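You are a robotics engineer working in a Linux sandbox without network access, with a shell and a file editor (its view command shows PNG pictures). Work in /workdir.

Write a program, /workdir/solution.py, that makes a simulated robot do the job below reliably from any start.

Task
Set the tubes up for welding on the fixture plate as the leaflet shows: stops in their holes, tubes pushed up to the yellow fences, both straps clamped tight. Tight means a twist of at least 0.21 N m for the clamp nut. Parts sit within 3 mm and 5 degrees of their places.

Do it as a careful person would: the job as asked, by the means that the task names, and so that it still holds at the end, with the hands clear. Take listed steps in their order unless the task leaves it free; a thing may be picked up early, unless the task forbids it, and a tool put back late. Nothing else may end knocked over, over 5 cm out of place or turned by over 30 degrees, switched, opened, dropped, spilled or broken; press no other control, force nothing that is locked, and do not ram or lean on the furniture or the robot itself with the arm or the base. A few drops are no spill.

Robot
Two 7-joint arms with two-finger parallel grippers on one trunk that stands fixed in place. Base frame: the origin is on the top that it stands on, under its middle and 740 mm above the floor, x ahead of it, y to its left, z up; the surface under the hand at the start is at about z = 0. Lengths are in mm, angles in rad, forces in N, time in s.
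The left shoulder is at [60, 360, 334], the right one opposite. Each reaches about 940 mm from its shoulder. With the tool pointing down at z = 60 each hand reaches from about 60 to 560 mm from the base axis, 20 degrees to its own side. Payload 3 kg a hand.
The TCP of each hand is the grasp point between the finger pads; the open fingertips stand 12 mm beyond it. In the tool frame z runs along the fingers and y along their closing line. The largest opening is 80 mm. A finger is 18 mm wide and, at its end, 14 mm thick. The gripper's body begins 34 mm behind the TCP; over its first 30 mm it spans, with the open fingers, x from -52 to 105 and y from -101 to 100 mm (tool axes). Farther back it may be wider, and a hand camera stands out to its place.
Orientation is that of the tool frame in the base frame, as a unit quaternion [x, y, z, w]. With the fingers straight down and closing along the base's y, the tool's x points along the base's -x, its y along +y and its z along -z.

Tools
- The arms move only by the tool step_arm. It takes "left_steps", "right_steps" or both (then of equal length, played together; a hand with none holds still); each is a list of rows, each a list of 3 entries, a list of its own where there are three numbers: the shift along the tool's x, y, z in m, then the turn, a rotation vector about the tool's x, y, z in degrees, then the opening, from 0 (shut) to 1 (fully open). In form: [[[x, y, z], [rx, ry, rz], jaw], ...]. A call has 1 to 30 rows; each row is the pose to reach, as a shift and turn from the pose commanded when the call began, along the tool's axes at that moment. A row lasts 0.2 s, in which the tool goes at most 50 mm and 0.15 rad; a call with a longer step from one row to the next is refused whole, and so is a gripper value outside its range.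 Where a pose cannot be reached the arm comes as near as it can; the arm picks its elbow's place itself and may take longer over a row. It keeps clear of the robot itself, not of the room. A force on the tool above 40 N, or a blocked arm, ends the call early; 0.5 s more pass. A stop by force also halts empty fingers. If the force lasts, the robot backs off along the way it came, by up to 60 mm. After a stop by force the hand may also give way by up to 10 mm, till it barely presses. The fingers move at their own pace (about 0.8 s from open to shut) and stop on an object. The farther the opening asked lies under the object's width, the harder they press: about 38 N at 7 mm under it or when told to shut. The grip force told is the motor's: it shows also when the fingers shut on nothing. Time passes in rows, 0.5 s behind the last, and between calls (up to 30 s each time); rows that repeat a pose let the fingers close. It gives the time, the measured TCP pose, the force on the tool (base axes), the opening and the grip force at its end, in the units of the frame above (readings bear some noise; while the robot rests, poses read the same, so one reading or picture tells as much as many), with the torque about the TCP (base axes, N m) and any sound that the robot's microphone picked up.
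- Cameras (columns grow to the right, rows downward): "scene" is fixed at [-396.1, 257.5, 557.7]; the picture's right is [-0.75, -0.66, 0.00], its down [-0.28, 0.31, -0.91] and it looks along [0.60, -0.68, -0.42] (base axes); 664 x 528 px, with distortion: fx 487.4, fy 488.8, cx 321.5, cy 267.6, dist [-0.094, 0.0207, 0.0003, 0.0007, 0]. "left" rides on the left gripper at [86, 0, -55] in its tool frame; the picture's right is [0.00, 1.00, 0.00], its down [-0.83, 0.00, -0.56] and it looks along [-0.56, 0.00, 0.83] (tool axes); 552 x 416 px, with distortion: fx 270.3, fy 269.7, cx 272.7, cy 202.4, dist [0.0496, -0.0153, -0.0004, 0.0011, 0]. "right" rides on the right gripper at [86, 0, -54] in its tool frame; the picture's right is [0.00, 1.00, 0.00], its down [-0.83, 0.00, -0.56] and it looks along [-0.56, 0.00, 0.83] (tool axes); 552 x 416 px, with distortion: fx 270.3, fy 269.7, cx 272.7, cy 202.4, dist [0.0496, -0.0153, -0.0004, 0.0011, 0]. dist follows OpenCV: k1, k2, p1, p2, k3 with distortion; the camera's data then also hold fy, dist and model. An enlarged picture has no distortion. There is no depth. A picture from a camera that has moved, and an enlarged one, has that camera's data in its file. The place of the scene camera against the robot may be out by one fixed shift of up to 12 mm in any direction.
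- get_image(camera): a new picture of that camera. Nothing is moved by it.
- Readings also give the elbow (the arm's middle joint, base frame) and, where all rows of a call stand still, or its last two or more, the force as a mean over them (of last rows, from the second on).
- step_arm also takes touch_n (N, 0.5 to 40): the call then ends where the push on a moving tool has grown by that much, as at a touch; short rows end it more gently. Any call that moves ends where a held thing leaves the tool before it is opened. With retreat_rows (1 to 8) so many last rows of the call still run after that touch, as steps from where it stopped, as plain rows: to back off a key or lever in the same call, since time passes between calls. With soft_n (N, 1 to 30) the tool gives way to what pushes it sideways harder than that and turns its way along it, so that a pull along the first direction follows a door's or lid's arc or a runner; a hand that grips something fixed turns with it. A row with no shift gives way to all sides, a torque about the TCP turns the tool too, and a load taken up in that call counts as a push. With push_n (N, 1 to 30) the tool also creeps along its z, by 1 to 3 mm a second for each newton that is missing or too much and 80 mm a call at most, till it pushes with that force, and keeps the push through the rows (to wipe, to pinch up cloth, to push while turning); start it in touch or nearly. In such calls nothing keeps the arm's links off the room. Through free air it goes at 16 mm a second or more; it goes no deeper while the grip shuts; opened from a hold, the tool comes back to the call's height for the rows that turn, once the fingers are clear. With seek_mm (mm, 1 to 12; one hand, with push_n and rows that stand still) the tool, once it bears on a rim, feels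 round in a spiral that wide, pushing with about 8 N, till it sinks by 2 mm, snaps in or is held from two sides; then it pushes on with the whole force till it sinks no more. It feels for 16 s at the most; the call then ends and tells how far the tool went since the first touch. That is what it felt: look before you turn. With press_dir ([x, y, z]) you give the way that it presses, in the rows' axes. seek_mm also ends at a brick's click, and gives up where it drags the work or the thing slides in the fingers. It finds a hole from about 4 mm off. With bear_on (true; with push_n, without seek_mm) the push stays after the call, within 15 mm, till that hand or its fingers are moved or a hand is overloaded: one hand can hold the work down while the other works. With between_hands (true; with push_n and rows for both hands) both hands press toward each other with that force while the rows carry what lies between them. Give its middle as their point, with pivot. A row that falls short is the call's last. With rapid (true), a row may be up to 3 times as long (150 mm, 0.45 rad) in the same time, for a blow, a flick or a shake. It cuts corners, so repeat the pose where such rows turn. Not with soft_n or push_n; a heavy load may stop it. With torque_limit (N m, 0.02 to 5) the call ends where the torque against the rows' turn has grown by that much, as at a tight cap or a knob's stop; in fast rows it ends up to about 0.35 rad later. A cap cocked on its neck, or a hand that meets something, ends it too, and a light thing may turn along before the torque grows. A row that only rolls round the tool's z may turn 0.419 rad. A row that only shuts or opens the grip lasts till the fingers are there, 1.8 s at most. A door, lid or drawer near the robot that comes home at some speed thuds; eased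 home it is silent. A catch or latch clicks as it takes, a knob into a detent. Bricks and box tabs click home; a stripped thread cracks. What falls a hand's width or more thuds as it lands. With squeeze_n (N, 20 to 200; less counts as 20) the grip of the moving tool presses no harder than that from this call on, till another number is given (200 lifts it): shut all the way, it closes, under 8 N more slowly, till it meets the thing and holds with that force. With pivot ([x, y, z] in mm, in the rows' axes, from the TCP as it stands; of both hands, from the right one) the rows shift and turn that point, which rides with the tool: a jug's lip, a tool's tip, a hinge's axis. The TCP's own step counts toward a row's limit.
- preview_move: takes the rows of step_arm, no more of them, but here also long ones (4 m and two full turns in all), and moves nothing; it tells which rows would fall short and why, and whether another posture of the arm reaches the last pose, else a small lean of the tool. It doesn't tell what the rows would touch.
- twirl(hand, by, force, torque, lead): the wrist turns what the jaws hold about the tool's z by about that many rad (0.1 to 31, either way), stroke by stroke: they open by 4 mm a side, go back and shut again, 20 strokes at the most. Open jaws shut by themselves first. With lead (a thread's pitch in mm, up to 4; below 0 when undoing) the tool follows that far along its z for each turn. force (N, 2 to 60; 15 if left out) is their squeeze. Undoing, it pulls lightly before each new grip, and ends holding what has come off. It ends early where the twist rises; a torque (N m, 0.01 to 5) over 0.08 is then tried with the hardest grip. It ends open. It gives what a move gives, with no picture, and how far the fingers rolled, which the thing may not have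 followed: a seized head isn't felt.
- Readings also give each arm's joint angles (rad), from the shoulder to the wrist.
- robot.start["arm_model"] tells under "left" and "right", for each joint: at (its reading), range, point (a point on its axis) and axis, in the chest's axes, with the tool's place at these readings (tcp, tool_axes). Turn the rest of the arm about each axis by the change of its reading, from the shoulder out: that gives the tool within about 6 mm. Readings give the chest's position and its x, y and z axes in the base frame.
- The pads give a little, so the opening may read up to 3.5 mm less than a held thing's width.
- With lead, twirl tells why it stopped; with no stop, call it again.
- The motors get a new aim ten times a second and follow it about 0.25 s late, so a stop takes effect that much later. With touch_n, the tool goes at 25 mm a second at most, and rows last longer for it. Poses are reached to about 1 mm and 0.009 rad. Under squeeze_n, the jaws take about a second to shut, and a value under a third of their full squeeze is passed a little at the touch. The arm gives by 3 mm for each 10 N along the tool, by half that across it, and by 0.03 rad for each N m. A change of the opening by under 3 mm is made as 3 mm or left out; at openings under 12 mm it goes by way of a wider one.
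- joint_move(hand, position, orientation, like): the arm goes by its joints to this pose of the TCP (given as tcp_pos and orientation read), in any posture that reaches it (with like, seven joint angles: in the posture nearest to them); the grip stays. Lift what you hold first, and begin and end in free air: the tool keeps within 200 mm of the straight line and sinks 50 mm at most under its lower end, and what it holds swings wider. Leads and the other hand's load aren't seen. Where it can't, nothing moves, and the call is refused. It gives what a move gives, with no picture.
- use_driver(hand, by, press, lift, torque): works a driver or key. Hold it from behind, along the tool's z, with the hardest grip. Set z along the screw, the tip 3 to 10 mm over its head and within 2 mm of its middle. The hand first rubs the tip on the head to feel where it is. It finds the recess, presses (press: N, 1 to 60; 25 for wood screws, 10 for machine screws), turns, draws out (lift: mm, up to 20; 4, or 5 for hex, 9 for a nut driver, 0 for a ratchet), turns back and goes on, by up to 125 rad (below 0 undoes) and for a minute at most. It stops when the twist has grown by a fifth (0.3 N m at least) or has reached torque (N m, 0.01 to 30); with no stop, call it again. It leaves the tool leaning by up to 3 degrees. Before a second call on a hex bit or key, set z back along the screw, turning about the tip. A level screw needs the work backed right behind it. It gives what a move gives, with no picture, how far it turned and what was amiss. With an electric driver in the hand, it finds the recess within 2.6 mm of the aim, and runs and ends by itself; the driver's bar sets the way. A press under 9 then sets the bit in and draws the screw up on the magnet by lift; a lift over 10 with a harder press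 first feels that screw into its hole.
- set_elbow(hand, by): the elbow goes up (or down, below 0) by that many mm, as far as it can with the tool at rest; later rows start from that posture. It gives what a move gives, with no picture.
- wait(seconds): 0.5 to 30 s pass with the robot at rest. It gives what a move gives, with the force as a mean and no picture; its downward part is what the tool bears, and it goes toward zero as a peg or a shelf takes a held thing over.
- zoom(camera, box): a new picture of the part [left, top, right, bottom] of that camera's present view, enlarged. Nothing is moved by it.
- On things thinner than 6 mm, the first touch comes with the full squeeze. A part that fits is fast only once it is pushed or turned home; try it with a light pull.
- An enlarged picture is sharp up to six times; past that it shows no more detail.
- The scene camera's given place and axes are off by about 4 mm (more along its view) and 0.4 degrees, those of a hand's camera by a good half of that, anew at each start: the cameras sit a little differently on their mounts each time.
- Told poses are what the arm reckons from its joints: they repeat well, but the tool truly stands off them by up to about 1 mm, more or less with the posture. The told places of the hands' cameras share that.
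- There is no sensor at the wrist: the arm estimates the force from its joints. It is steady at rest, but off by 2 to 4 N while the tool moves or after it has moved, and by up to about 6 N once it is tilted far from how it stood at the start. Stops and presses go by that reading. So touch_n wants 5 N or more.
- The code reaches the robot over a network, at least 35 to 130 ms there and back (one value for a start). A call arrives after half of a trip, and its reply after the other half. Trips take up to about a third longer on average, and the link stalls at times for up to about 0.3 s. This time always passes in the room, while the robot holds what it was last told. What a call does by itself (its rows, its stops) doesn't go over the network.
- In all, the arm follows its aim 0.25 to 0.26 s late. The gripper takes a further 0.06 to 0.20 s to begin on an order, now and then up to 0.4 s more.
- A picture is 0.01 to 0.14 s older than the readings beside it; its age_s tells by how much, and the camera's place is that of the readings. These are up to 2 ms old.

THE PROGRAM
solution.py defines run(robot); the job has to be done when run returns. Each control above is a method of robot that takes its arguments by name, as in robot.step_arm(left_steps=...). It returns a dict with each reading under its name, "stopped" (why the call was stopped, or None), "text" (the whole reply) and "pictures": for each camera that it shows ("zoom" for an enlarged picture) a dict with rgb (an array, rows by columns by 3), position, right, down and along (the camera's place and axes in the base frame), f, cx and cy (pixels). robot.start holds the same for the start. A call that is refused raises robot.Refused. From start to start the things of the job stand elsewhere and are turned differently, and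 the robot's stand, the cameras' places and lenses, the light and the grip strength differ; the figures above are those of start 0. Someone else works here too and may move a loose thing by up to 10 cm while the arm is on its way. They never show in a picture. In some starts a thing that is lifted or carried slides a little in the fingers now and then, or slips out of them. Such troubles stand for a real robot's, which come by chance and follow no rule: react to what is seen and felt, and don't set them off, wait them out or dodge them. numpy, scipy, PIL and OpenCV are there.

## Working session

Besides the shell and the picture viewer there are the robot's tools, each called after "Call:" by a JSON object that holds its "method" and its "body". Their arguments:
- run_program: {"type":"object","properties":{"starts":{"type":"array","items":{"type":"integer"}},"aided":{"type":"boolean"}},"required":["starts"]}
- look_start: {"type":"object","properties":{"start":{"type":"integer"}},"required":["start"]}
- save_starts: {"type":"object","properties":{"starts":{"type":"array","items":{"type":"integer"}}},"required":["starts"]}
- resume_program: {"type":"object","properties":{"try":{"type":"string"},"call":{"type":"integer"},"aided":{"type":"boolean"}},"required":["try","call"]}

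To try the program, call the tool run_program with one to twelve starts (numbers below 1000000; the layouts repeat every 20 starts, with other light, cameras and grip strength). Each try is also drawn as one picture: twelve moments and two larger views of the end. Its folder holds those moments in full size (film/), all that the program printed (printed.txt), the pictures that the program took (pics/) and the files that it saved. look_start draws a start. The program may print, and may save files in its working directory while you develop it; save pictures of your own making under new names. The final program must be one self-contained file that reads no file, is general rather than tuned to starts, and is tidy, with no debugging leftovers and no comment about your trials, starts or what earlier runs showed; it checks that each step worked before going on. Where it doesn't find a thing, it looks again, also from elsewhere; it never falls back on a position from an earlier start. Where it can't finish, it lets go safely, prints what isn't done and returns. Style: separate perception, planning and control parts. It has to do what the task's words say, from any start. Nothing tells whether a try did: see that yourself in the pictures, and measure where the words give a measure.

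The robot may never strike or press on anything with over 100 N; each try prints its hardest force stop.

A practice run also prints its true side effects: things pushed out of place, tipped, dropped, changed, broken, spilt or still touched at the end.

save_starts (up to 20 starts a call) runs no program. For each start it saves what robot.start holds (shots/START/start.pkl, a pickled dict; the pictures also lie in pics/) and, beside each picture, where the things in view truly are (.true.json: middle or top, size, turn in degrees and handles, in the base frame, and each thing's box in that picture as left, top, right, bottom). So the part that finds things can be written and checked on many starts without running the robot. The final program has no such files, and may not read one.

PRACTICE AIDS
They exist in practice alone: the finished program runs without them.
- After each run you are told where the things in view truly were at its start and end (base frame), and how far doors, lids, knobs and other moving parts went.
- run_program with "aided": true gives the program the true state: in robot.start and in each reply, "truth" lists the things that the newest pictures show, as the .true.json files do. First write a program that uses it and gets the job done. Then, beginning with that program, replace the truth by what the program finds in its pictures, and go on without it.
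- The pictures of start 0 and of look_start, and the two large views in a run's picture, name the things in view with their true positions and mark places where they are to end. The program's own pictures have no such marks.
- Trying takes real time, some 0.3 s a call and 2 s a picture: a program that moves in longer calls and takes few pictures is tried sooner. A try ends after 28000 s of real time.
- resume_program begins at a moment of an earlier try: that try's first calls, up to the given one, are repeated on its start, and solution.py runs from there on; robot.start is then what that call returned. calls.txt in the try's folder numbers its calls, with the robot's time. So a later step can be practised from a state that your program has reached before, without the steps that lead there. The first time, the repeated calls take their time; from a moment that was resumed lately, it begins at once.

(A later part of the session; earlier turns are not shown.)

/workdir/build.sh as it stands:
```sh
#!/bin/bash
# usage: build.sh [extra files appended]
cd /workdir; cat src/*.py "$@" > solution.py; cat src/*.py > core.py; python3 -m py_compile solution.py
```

Call:
{"method": "run_program", "body": {"starts": [146,155,218,144,124], "aided": true}}

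```text
start 146: the program ran to its end; ended at 2303 s after 1161 calls; force stops 1, the hardest at 40 N; side effects: none; picture: runs/049_start146/film.png
truly, at the start (base frame, mm): long tube middle [308.0, -92.0, 13.0], turned -5.0 degrees; long tube middle [277.0, -167.0, 13.0], turned -176.0 degrees; short tube middle [343.0, -259.0, 13.0], turned 145.0 degrees; short tube middle [477.0, -391.0, 13.0], turned 56.0 degrees; short tube middle [110.0, -775.0, 13.0], turned 142.0 degrees; round stop middle [560.0, -742.0, 17.0], turned 32.0 degrees; round stop middle [335.0, -711.0, 17.0], turned 22.0 degrees; round stop middle [221.0, -881.0, 17.0], turned -41.0 degrees; round stop middle [499.0, -692.0, 17.0], turned -125.0 degrees; round stop middle [398.0, -711.0, 17.0], turned -71.0 degrees; round stop middle [151.0, -484.0, 17.0], turned -16.0 degrees; clamp strap middle [445.0, -634.0, 6.0], turned -1.0 degrees; clamp strap middle [438.0, -824.0, 6.0], turned -71.0 degrees; clamp nut middle [495.0, -494.0, 6.0], turned 4.0 degrees; clamp nut middle [508.0, -628.0, 6.0], turned 115.0 degrees; stop block middle [260.0, -765.0, 9.0], turned -90.0 degrees
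truly, at the end (base frame, mm): long tube middle [390.0, -465.0, 33.0], turned -90.0 degrees; long tube middle [241.0, -465.0, 33.0], turned 90.0 degrees; short tube middle [316.0, -439.0, 33.0], turned 0.0 degrees; short tube middle [316.0, -589.0, 33.0], turned 180.0 degrees; short tube middle [316.0, -340.0, 33.0], turned 0.0 degrees; round stop middle [315.0, -565.0, 26.0], turned -43.0 degrees; round stop middle [215.0, -565.0, 26.0], turned 23.0 degrees; round stop middle [315.0, -615.0, 26.0], turned 78.0 degrees; round stop middle [315.0, -465.0, 26.0], turned 40.0 degrees; round stop middle [315.0, -415.0, 26.0], turned -42.0 degrees; round stop middle [215.0, -365.0, 26.0], turned -46.0 degrees; clamp strap middle [314.0, -364.0, 51.0], turned 90.0 degrees; clamp strap middle [314.0, -516.0, 51.0], turned 91.0 degrees; clamp nut middle [315.0, -365.0, 63.0], turned 78.0 degrees; clamp nut middle [315.0, -515.0, 63.0], turned -29.0 degrees; stop block middle [260.0, -765.0, 9.0], turned -90.0 degrees
Looking again: the strap at (445, -633) is no longer there.
Planning anew: the strap at (314, -364) was 0.8 mm and 32.6 degrees off.
Planning anew: the strap at (314, -516) was 1.5 mm and 10.1 degrees off.
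The tubes are set up and both straps are clamped.

start 155: the program ran to its end; ended at 2208 s after 1145 calls; force stops 0; side effects: none; picture: runs/049_start155/film.png
truly, at the start (base frame, mm): long tube middle [336.0, 3.0, 13.0], turned -6.0 degrees; long tube middle [428.0, -91.0, 13.0], turned 1.0 degrees; short tube middle [153.0, -152.0, 13.0], turned 51.0 degrees; short tube middle [494.0, -232.0, 13.0], turned -93.0 degrees; short tube middle [392.0, -731.0, 13.0], turned 164.0 degrees; round stop middle [27.0, -670.0, 17.0], turned 55.0 degrees; round stop middle [438.0, -497.0, 17.0], turned 86.0 degrees; round stop middle [492.0, -499.0, 17.0], turned -7.0 degrees; round stop middle [433.0, -583.0, 17.0], turned 92.0 degrees; round stop middle [469.0, -430.0, 12.0], turned -98.0 degrees; clamp strap middle [103.0, -578.0, 6.0], turned -6.0 degrees; clamp strap middle [413.0, -647.0, 6.0], turned -82.0 degrees; clamp nut middle [501.0, -438.0, 6.0], turned -108.0 degrees; clamp nut middle [497.0, -360.0, 6.0], turned -158.0 degrees; stop block middle [260.0, -665.0, 9.0], turned -90.0 degrees; welding leaflet middle [644.0, -345.0, 133.0], turned -89.0 degrees
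truly, at the end (base frame, mm): long tube middle [240.0, -365.0, 33.0], turned -90.0 degrees; long tube middle [390.0, -366.0, 33.0], turned -90.0 degrees; short tube middle [316.0, -240.0, 33.0], turned -180.0 degrees; short tube middle [316.0, -340.0, 33.0], turned 0.0 degrees; short tube middle [316.0, -490.0, 33.0], turned 0.0 degrees; round stop middle [315.0, -315.0, 26.0], turned 97.0 degrees; round stop middle [215.0, -465.0, 26.0], turned -114.0 degrees; round stop middle [315.0, -465.0, 26.0], turned 34.0 degrees; round stop middle [315.0, -365.0, 26.0], turned 22.0 degrees; round stop middle [215.0, -265.0, 26.0], turned -28.0 degrees; round stop middle [315.0, -515.0, 26.0], turned 135.0 degrees; clamp strap middle [314.0, -416.0, 51.0], turned -89.0 degrees; clamp strap middle [316.0, -266.0, 51.0], turned -90.0 degrees; clamp nut middle [315.0, -415.0, 63.0], turned -111.0 degrees; clamp nut middle [315.0, -265.0, 63.0], turned -90.0 degrees; stop block middle [260.0, -665.0, 9.0], turned -90.0 degrees
Looking again: the stop at (234, -559) is no longer there.
Looking again: the stop is not in the fingers.
Looking again: the stop is not in the fingers.
Planning anew: the stop at (551, 40) lies otherwise than it seemed.
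Planning anew: the stop at (313, -464) is not down in its place.
Planning anew: the strap at (315, -266) was 0.9 mm and 33.1 degrees off.
Planning anew: the strap at (314, -417) was 1.6 mm and 10.2 degrees off.
The tubes are set up and both straps are clamped.

start 218: the program ran to its end; ended at 2143 s after 1126 calls; force stops 1, the hardest at 40 N; side effects: none; picture: runs/049_start218/film.png
truly, at the start (base frame, mm): long tube middle [374.0, 4.0, 13.0], turned 1.0 degrees; long tube middle [294.0, -54.0, 13.0], turned 0.0 degrees; short tube middle [237.0, -153.0, 13.0], turned -157.0 degrees; short tube middle [423.0, -328.0, 13.0], turned -109.0 degrees; short tube middle [352.0, -716.0, 13.0], turned -1.0 degrees; round stop middle [411.0, -512.0, 17.0], turned -92.0 degrees; round stop middle [345.0, -581.0, 12.0], turned -1.0 degrees; round stop middle [400.0, -557.0, 17.0], turned 22.0 degrees; round stop middle [369.0, -656.0, 17.0], turned -157.0 degrees; round stop middle [296.0, -595.0, 17.0], turned -54.0 degrees; clamp strap middle [443.0, -603.0, 6.0], turned 91.0 degrees; clamp strap middle [430.0, -761.0, 6.0], turned -89.0 degrees; clamp nut middle [438.0, -177.0, 6.0], turned 94.0 degrees; clamp nut middle [438.0, -438.0, 6.0], turned -103.0 degrees; welding leaflet middle [580.0, -356.0, 133.0], turned -93.0 degrees; rubber glide middle [436.0, 94.0, 6.0], turned -90.0 degrees
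truly, at the end (base frame, mm): long tube middle [191.0, -365.0, 33.0], turned 90.0 degrees; long tube middle [340.0, -366.0, 33.0], turned 90.0 degrees; short tube middle [265.0, -240.0, 33.0], turned 0.0 degrees; short tube middle [265.0, -340.0, 33.0], turned 0.0 degrees; short tube middle [266.0, -490.0, 33.0], turned -180.0 degrees; round stop middle [165.0, -465.0, 26.0], turned -16.0 degrees; round stop middle [265.0, -515.0, 26.0], turned 138.0 degrees; round stop middle [165.0, -265.0, 26.0], turned -140.0 degrees; round stop middle [265.0, -365.0, 26.0], turned 97.0 degrees; round stop middle [265.0, -465.0, 26.0], turned 143.0 degrees; round stop middle [265.0, -315.0, 26.0], turned 35.0 degrees; clamp strap middle [264.0, -264.0, 51.0], turned 90.0 degrees; clamp strap middle [264.0, -416.0, 51.0], turned 91.0 degrees; clamp nut middle [265.0, -415.0, 63.0], turned 110.0 degrees; clamp nut middle [265.0, -265.0, 63.0], turned 105.0 degrees; stop block middle [210.0, -665.0, 9.0], turned -90.0 degrees
Planning anew: the strap at (264, -264) was 0.9 mm and 33.8 degrees off.
Planning anew: the strap at (264, -415) was 1.3 mm and 10.2 degrees off.
The tubes are set up and both straps are clamped.

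start 144: the program ran to its end; ended at 2013 s after 987 calls; force stops 1, the hardest at 40 N; side effects: none; picture: runs/049_start144/film.png
truly, at the start (base frame, mm): long tube middle [341.0, -199.0, 13.0], turned -5.0 degrees; long tube middle [365.0, -260.0, 13.0], turned 0.0 degrees; short tube middle [297.0, -352.0, 13.0], turned 8.0 degrees; short tube middle [484.0, -421.0, 13.0], turned -94.0 degrees; short tube middle [478.0, -823.0, 13.0], turned 9.0 degrees; round stop middle [165.0, -470.0, 17.0], turned 124.0 degrees; round stop middle [442.0, -677.0, 17.0], turned -75.0 degrees; round stop middle [583.0, -907.0, 17.0], turned 21.0 degrees; round stop middle [100.0, -530.0, 17.0], turned 119.0 degrees; round stop middle [96.0, -789.0, 17.0], turned -29.0 degrees; round stop middle [418.0, -982.0, 17.0], turned 156.0 degrees; clamp strap middle [266.0, -755.0, 6.0], turned -90.0 degrees; clamp strap middle [93.0, -656.0, 6.0], turned 12.0 degrees; clamp nut middle [448.0, -323.0, 6.0], turned -10.0 degrees; clamp nut middle [490.0, -581.0, 6.0], turned 43.0 degrees; rubber glide middle [486.0, -34.0, 6.0], turned -90.0 degrees
truly, at the end (base frame, mm): long tube middle [241.0, -565.0, 33.0], turned -90.0 degrees; long tube middle [390.0, -565.0, 33.0], turned -90.0 degrees; short tube middle [316.0, -440.0, 33.0], turned 180.0 degrees; short tube middle [316.0, -689.0, 33.0], turned 180.0 degrees; short tube middle [316.0, -539.0, 33.0], turned 180.0 degrees; round stop middle [315.0, -565.0, 26.0], turned 20.0 degrees; round stop middle [215.0, -665.0, 26.0], turned -74.0 degrees; round stop middle [315.0, -665.0, 26.0], turned 127.0 degrees; round stop middle [315.0, -515.0, 26.0], turned -121.0 degrees; round stop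 middle [215.0, -465.0, 26.0], turned 106.0 degrees; round stop middle [315.0, -715.0, 26.0], turned -60.0 degrees; clamp strap middle [314.0, -616.0, 51.0], turned -89.0 degrees; clamp strap middle [314.0, -464.0, 51.0], turned 89.0 degrees; clamp nut middle [315.0, -465.0, 63.0], turned 80.0 degrees; clamp nut middle [315.0, -615.0, 63.0], turned -2.0 degrees; stop block middle [260.0, -865.0, 9.0], turned -90.0 degrees
Looking again: the stop is not in the fingers.
Planning anew: the strap at (314, -464) was 0.9 mm and 33.3 degrees off.
Planning anew: the strap at (314, -616) was 1.6 mm and 10.7 degrees off.
The tubes are set up and both straps are clamped.

start 124: the program ran to its end; ended at 2463 s after 1267 calls; force stops 0; side effects: none; picture: runs/049_start124/film.png
truly, at the start (base frame, mm): long tube middle [341.0, -199.0, 13.0], turned -5.0 degrees; long tube middle [365.0, -260.0, 13.0], turned 0.0 degrees; short tube middle [297.0, -352.0, 13.0], turned 8.0 degrees; short tube middle [484.0, -421.0, 13.0], turned -94.0 degrees; short tube middle [478.0, -823.0, 13.0], turned 9.0 degrees; round stop middle [165.0, -470.0, 17.0], turned 124.0 degrees; round stop middle [442.0, -677.0, 17.0], turned -75.0 degrees; round stop middle [583.0, -907.0, 17.0], turned 21.0 degrees; round stop middle [100.0, -530.0, 17.0], turned 119.0 degrees; round stop middle [96.0, -789.0, 17.0], turned -29.0 degrees; round stop middle [418.0, -982.0, 17.0], turned 156.0 degrees; clamp strap middle [266.0, -755.0, 6.0], turned -90.0 degrees; clamp strap middle [93.0, -656.0, 6.0], turned 12.0 degrees; clamp nut middle [448.0, -323.0, 6.0], turned -10.0 degrees; clamp nut middle [490.0, -581.0, 6.0], turned 43.0 degrees; rubber glide middle [486.0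, -34.0, 6.0], turned -90.0 degrees
truly, at the end (base frame, mm): long tube middle [241.0, -565.0, 33.0], turned 90.0 degrees; long tube middle [390.0, -565.0, 33.0], turned -90.0 degrees; short tube middle [316.0, -440.0, 33.0], turned 180.0 degrees; short tube middle [316.0, -690.0, 33.0], turned 180.0 degrees; short tube middle [316.0, -540.0, 33.0], turned 180.0 degrees; round stop middle [215.0, -465.0, 26.0], turned 49.0 degrees; round stop middle [315.0, -515.0, 26.0], turned -44.0 degrees; round stop middle [315.0, -665.0, 26.0], turned 127.0 degrees; round stop middle [315.0, -565.0, 26.0], turned -167.0 degrees; round stop middle [215.0, -665.0, 26.0], turned -27.0 degrees; round stop middle [315.0, -715.0, 26.0], turned -84.0 degrees; clamp strap middle [314.0, -616.0, 51.0], turned -89.0 degrees; clamp strap middle [314.0, -464.0, 51.0], turned 90.0 degrees; clamp nut middle [315.0, -465.0, 63.0], turned -12.0 degrees; clamp nut middle [315.0, -615.0, 63.0], turned -5.0 degrees; stop block middle [260.0, -865.0, 9.0], turned -90.0 degrees
Looking again: the stop does not go down into its place.
Looking again: the long tube is not in the fingers.
Planning anew: the strap at (314, -464) was 1.0 mm and 32.8 degrees off.
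Planning anew: the strap at (314, -615) was 1.5 mm and 10.2 degrees off.
The tubes are set up and both straps are clamped.
```

```bash
cd /workdir; for d in runs/049_start146 runs/049_start124 runs/049_start155; do echo $d; awk '/== square/{c=1} c' $d/log.txt | grep "felt\|== \|inspect\|play True\|limit" | cut -c1-150; done; grep -h "passed its limit" -B3 runs/049_start*/log.txt | cut -c1-200
```

```text
runs/049_start146
1580 == square the strap at (315, -365) -32.57800642311312
1604   felt 0.5 squeeze 21.3 [-1.29  0.19  1.4   2.66  2.72 -0.48 -0.03]
1662   inspect v80 strap [-1.23 -0.54 -0.  ] deg -32.81
1674   play True [ 368.77 -404.52   64.22] want [ 368.88 -404.53   64.21] F [0.1 0.2 1.3] 
1685   inspect v81 strap [-1.09  1.1  -0.  ] deg -14.38
1697   play True [ 376.92 -384.76   64.41] want [ 376.31 -384.84   64.21] F [0.2 0.  2. ] 
1704   inspect v82 strap [-1.19  1.04  0.  ] deg -0.05
1704 == tighten
1722   felt 1.6 squeeze 21.4 [ 1.26  0.21 -1.43  2.66 -2.68 -0.49 -0.57]
1919   felt 0.5 squeeze 21.3 [ 1.23  0.2  -1.39  2.66 -2.71 -0.48 -0.53]
1934 == square the strap at (314, -514) 10.184278214572496
1957   felt 0.4 squeeze 21.3 [-1.53 -0.65  1.29  2.96  1.07  0.72 -2.83]
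2015   inspect v88 strap [-1.51  0.73  0.  ] deg 10.18
2028   play True [ 376.71 -492.57   64.13] want [ 376.02 -492.81   64.21] F [-0.7  2.3  2.5] 
2036   inspect v89 strap [-1.51 -1.03  0.  ] deg 1.58
2036 == tighten
2050   play False [ 314.9  -515.19   83.1 ] want [ 314.95 -515.11   78.01] F [-0.5  2.4  1.9] in row 11 : passed its limit at 40 N (the readings are f
2053   felt 1.8 squeeze 21.0 [-1.57 -0.73  1.34  2.95  1.14  0.79  1.84]
2288   felt 0.4 squeeze 21.1 [-1.58 -0.76  1.35  2.94  1.17  0.82  1.82]
runs/049_start124
1742 == square the strap at (314, -464) -32.66944873685709
1766   felt 0.9 squeeze 22.3 [ 0.59  0.18 -1.08  2.59 -2.79 -0.49 -1.84]
1826   inspect v92 strap [-1.3  -0.53  0.  ] deg -32.89
1838   play True [ 369.14 -499.31   63.96] want [ 369.45 -499.13   63.9 ] F [ 0.8  0.  -0.9] 
1849   inspect v93 strap [-1.2   0.93  0.  ] deg -14.57
1862   play True [ 375.97 -484.2    64.29] want [ 375.78 -484.4    63.9 ] F [ 0.  -0.1 -0.5] 
1873   inspect v94 strap [-1.25  0.6   0.  ] deg 0.26
1873 == tighten
1892   felt 2.0 squeeze 21.9 [-1.44  0.21  1.18  2.59  2.73 -0.5  -2.53]
2104   felt 0.9 squeeze 22.0 [-1.42  0.21  1.16  2.59  2.73 -0.5  -2.53]
2119 == square the strap at (314, -614) 10.408907640310392
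2140   felt 0.8 squeeze 22.0 [-0.28 -0.13 -0.55  2.85 -0.16  0.4   1.42]
2198   inspect v100 strap [-1.53  0.86  0.  ] deg 10.32
2210   play True [ 375.75 -592.05   64.21] want [ 375.74 -592.07   63.9 ] F [0.2 0.8 1. ] 
2220   inspect v101 strap [-1.47 -0.62  0.  ] deg 1.02
2220 == tighten
2240   felt 2.1 squeeze 21.9 [-0.36 -0.12 -0.46  2.85 -0.13  0.41 -2.79]
2448   felt 0.8 squeeze 21.8 [-0.35 -0.13 -0.46  2.85 -0.14  0.41 -2.78]
runs/049_start155
1652 == square the strap at (314, -265) -33.150223922647264
1677   felt 0.8 squeeze 39.5 [-0.75  0.22  1.24  2.6   2.7  -0.51 -1.22]
1738   inspect v106 strap [-1.11 -0.3  -0.  ] deg -33.67
1753   play True [ 259.01 -230.35   63.53] want [ 258.6  -230.53   63.93] F [ 0.7 -0.9 -2.6] 
1762   inspect v107 strap [ 0.47 -1.28 -0.  ] deg -13.92
1776   play True [ 253.4  -240.83   63.94] want [ 253.44 -240.51   63.93] F [ 1.4  0.  -2.5] 
1788   inspect v108 strap [ 0.39 -0.65 -0.  ] deg -0.34
1788 == tighten
1807   felt 3.3 squeeze 39.5 [-0.72  0.2   1.19  2.6   2.75 -0.49 -0.75]
1934   felt 0.9 squeeze 39.2 [-0.69  0.2   1.17  2.6   2.75 -0.5  -0.75]
1951 == square the strap at (313, -415) 10.122547837913075
1974   felt 0.9 squeeze 39.2 [-1.4   0.2   1.31  2.63  2.71 -0.49 -2.32]
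2039   inspect v114 strap [-1.43  0.59  0.  ] deg 10.11
2050   play True [ 375.43 -393.66   64.05] want [ 375.44 -393.72   63.93] F [ 1.7 -1.5 -1.9] 
2058   inspect v115 strap [-1.36 -1.14  0.  ] deg 1.25
2058 == tighten
2075   felt 3.3 squeeze 38.7 [-1.4   0.18  1.31  2.64  2.74 -0.48 -0.26]
2191   felt 0.9 squeeze 38.9 [-1.38  0.21  1.3   2.63  2.71 -0.5  -0.22]
1959   roll 0.06 of 2.60 0.12 [ 0.45 -0.13  0.67] 0.42 in row 3 : the torque grew by the amount asked
1982   roll 0.10 of 2.60 0.12 [-0.05 -0.32  0.73] 0.25 in row 4 : the torque grew by the amount asked
1985   drift 0.00/0.4>0.4 0.03/0.9>0.9 0.03/0.5>0.5 0.04/0.5>0.5 0.05/0.6>0.6 0.00/0.5>0.5 0.03/1.0>1.0 0.04/0.6>0.6 0.06/0.8>0.8 0.07/0.5>0.5 0.08/0.8>0.8 0.09/0.9>0.6 0.06/0.5>0.5 0.06/0.4>0.4
1995   play False [ 316.27 -615.81   81.82] want [ 316.   -615.02   78.42] F [-1.8 -1.9 -1.5] in row 13 : passed its limit at 40 N (the readings are from after the stop)
--
2036 PRINT Planning anew: the strap at (314, -516) was 1.5 mm and 10.1 degrees off.
2036 == tighten
2043   shift [-0.33  0.1 ]
2050   play False [ 314.9  -515.19   83.1 ] want [ 314.95 -515.11   78.01] F [-0.5  2.4  1.9] in row 11 : passed its limit at 40 N (the readings are from after the stop)
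--
 748 drag the long tube at (190, -373) [6.7  0.04 0.  ] (179,-458,58.8 y-179 p-15) cost 6.1
 757   settle v56 long tube m 0.90 s 0.60 d [-0.39 -0.21 -0.  ] at [ 189.61 -373.55   32.38] e 1.00
 762   descend gap 0.7 off [ 0.2  -0.02] cmd [-0.   -0.37  0.18] deg 0.25 F [-0.4 -2.5  2.3] 
 764   play False [ 180.34 -458.57   59.52] want [ 178.83 -458.65   54.02] F [-0.02 -0.73 20.52] in row 6 : passed its limit at 40 N (the readings are from after the stop)
 764   drawn [-5.19  0.02 -0.  ] F [-0.02 -0.73 20.52] in row 6 : passed its limit at 40 N (the readings are from after the stop)
```

```bash
cd /workdir && for f in runs/04[03569]_start*/log.txt; do [[ $f == *046_start155* ]] && continue; grep -n "play False.*passed its limit\|swing False.*passed its" $f | while IFS=: read n rest; do ctx=$(head -n $n $f | grep "== \|^ *[0-9]* \(pick\|drag\|shove\|rake\)" | tail -1 | cut -c1-70); echo "${f:5:12} | $ctx | $(echo $rest | sed 's/want.*in row/row/' | cut -c1-90)"; done; done
```

```text
040_start136 |  281 shove {} 0.0 the long tube at (369, -274) [-0.02  9.79 -0.  ] (36 | 295 play False [ 369.46 -422.89 39.81] row 5 : passed its limit at 40 N (the readings are 
040_start136 |  770 == tighten | 1051 play False [ 315. -164.94 81.67] row 10 : passed its limit at 40 N (the readings are 
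043_start126 | 1011 pick the nut at (508, -628) cost 0.0 0.4 1.1 (508,-628,13.8 y-14  | 1034 play False [ 314.1 -515.37 79.96] row 5 : passed its limit at 40 N (the readings are 
043_start126 | 1046 == tighten | 1286 play False [ 314.4 -515.06 81.65] row 10 : passed its limit at 40 N (the readings are
043_start127 |  681 drag the long tube at (689, -75) [-64.38  -8.93   0.  ] (688,-75, | 703 play False [688.84 -73.88 40.97] row 4 : passed its limit at 40 N (the readings are fr
043_start133 | 1059 == tighten | 1279 play False [ 314.05 -515.75 82.03] row 9 : passed its limit at 40 N (the readings are
043_start137 | 1306 == tighten | 1629 play False [ 315.35 -515.08 81.57] row 9 : passed its limit at 40 N (the readings are
043_start158 |  745 shove {'firmly': False} 0.0 the long tube at (221, -398) [ 0.06 2 | 760 play False [ 219.99 -527.92 39.96] row 10 : passed its limit at 40 N (the readings are
045_start198 |  470 shove {'firmly': False} 0.0 the long tube at (220, -400) [ 0.01 2 | 484 play False [ 220.09 -535.09 39.71] row 8 : passed its limit at 40 N (the readings are 
046_start183 |  752 shove {} 0.0 the long tube at (370, -324) [ 0.05  7.61 -0.  ] (36 | 763 play False [ 369.02 -468.11 40. ] row 6 : passed its limit at 40 N (the readings are f
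046_start198 |  705 drag the short tube at (353, -714) [ 0.38 37.    0.  ] (353,-714, | 720 play False [ 354.46 -698.66 37.56] row 7 : passed its limit at 40 N (the readings are 
046_start218 |  795 drag the long tube at (190, -372) [6.77 0.01 0.  ] (179,-457,59.1 | 809 play False [ 179.06 -457.51 59.34] row 5 : passed its limit at 40 N (the readings are 
049_start144 | 1867 == tighten | 1995 play False [ 316.27 -615.81 81.82] row 13 : passed its limit at 40 N (the readings ar
049_start146 | 2036 == tighten | 2050 play False [ 314.9 -515.19 83.1 ] row 11 : passed its limit at 40 N (the readings are
049_start218 |  748 drag the long tube at (190, -373) [6.7  0.04 0.  ] (179,-458,58.8 | 764 play False [ 180.34 -458.57 59.52] row 6 : passed its limit at 40 N (the readings are 
```

```bash
cd /workdir && ./build.sh exp/debug.py
```

```text
(no output)
```

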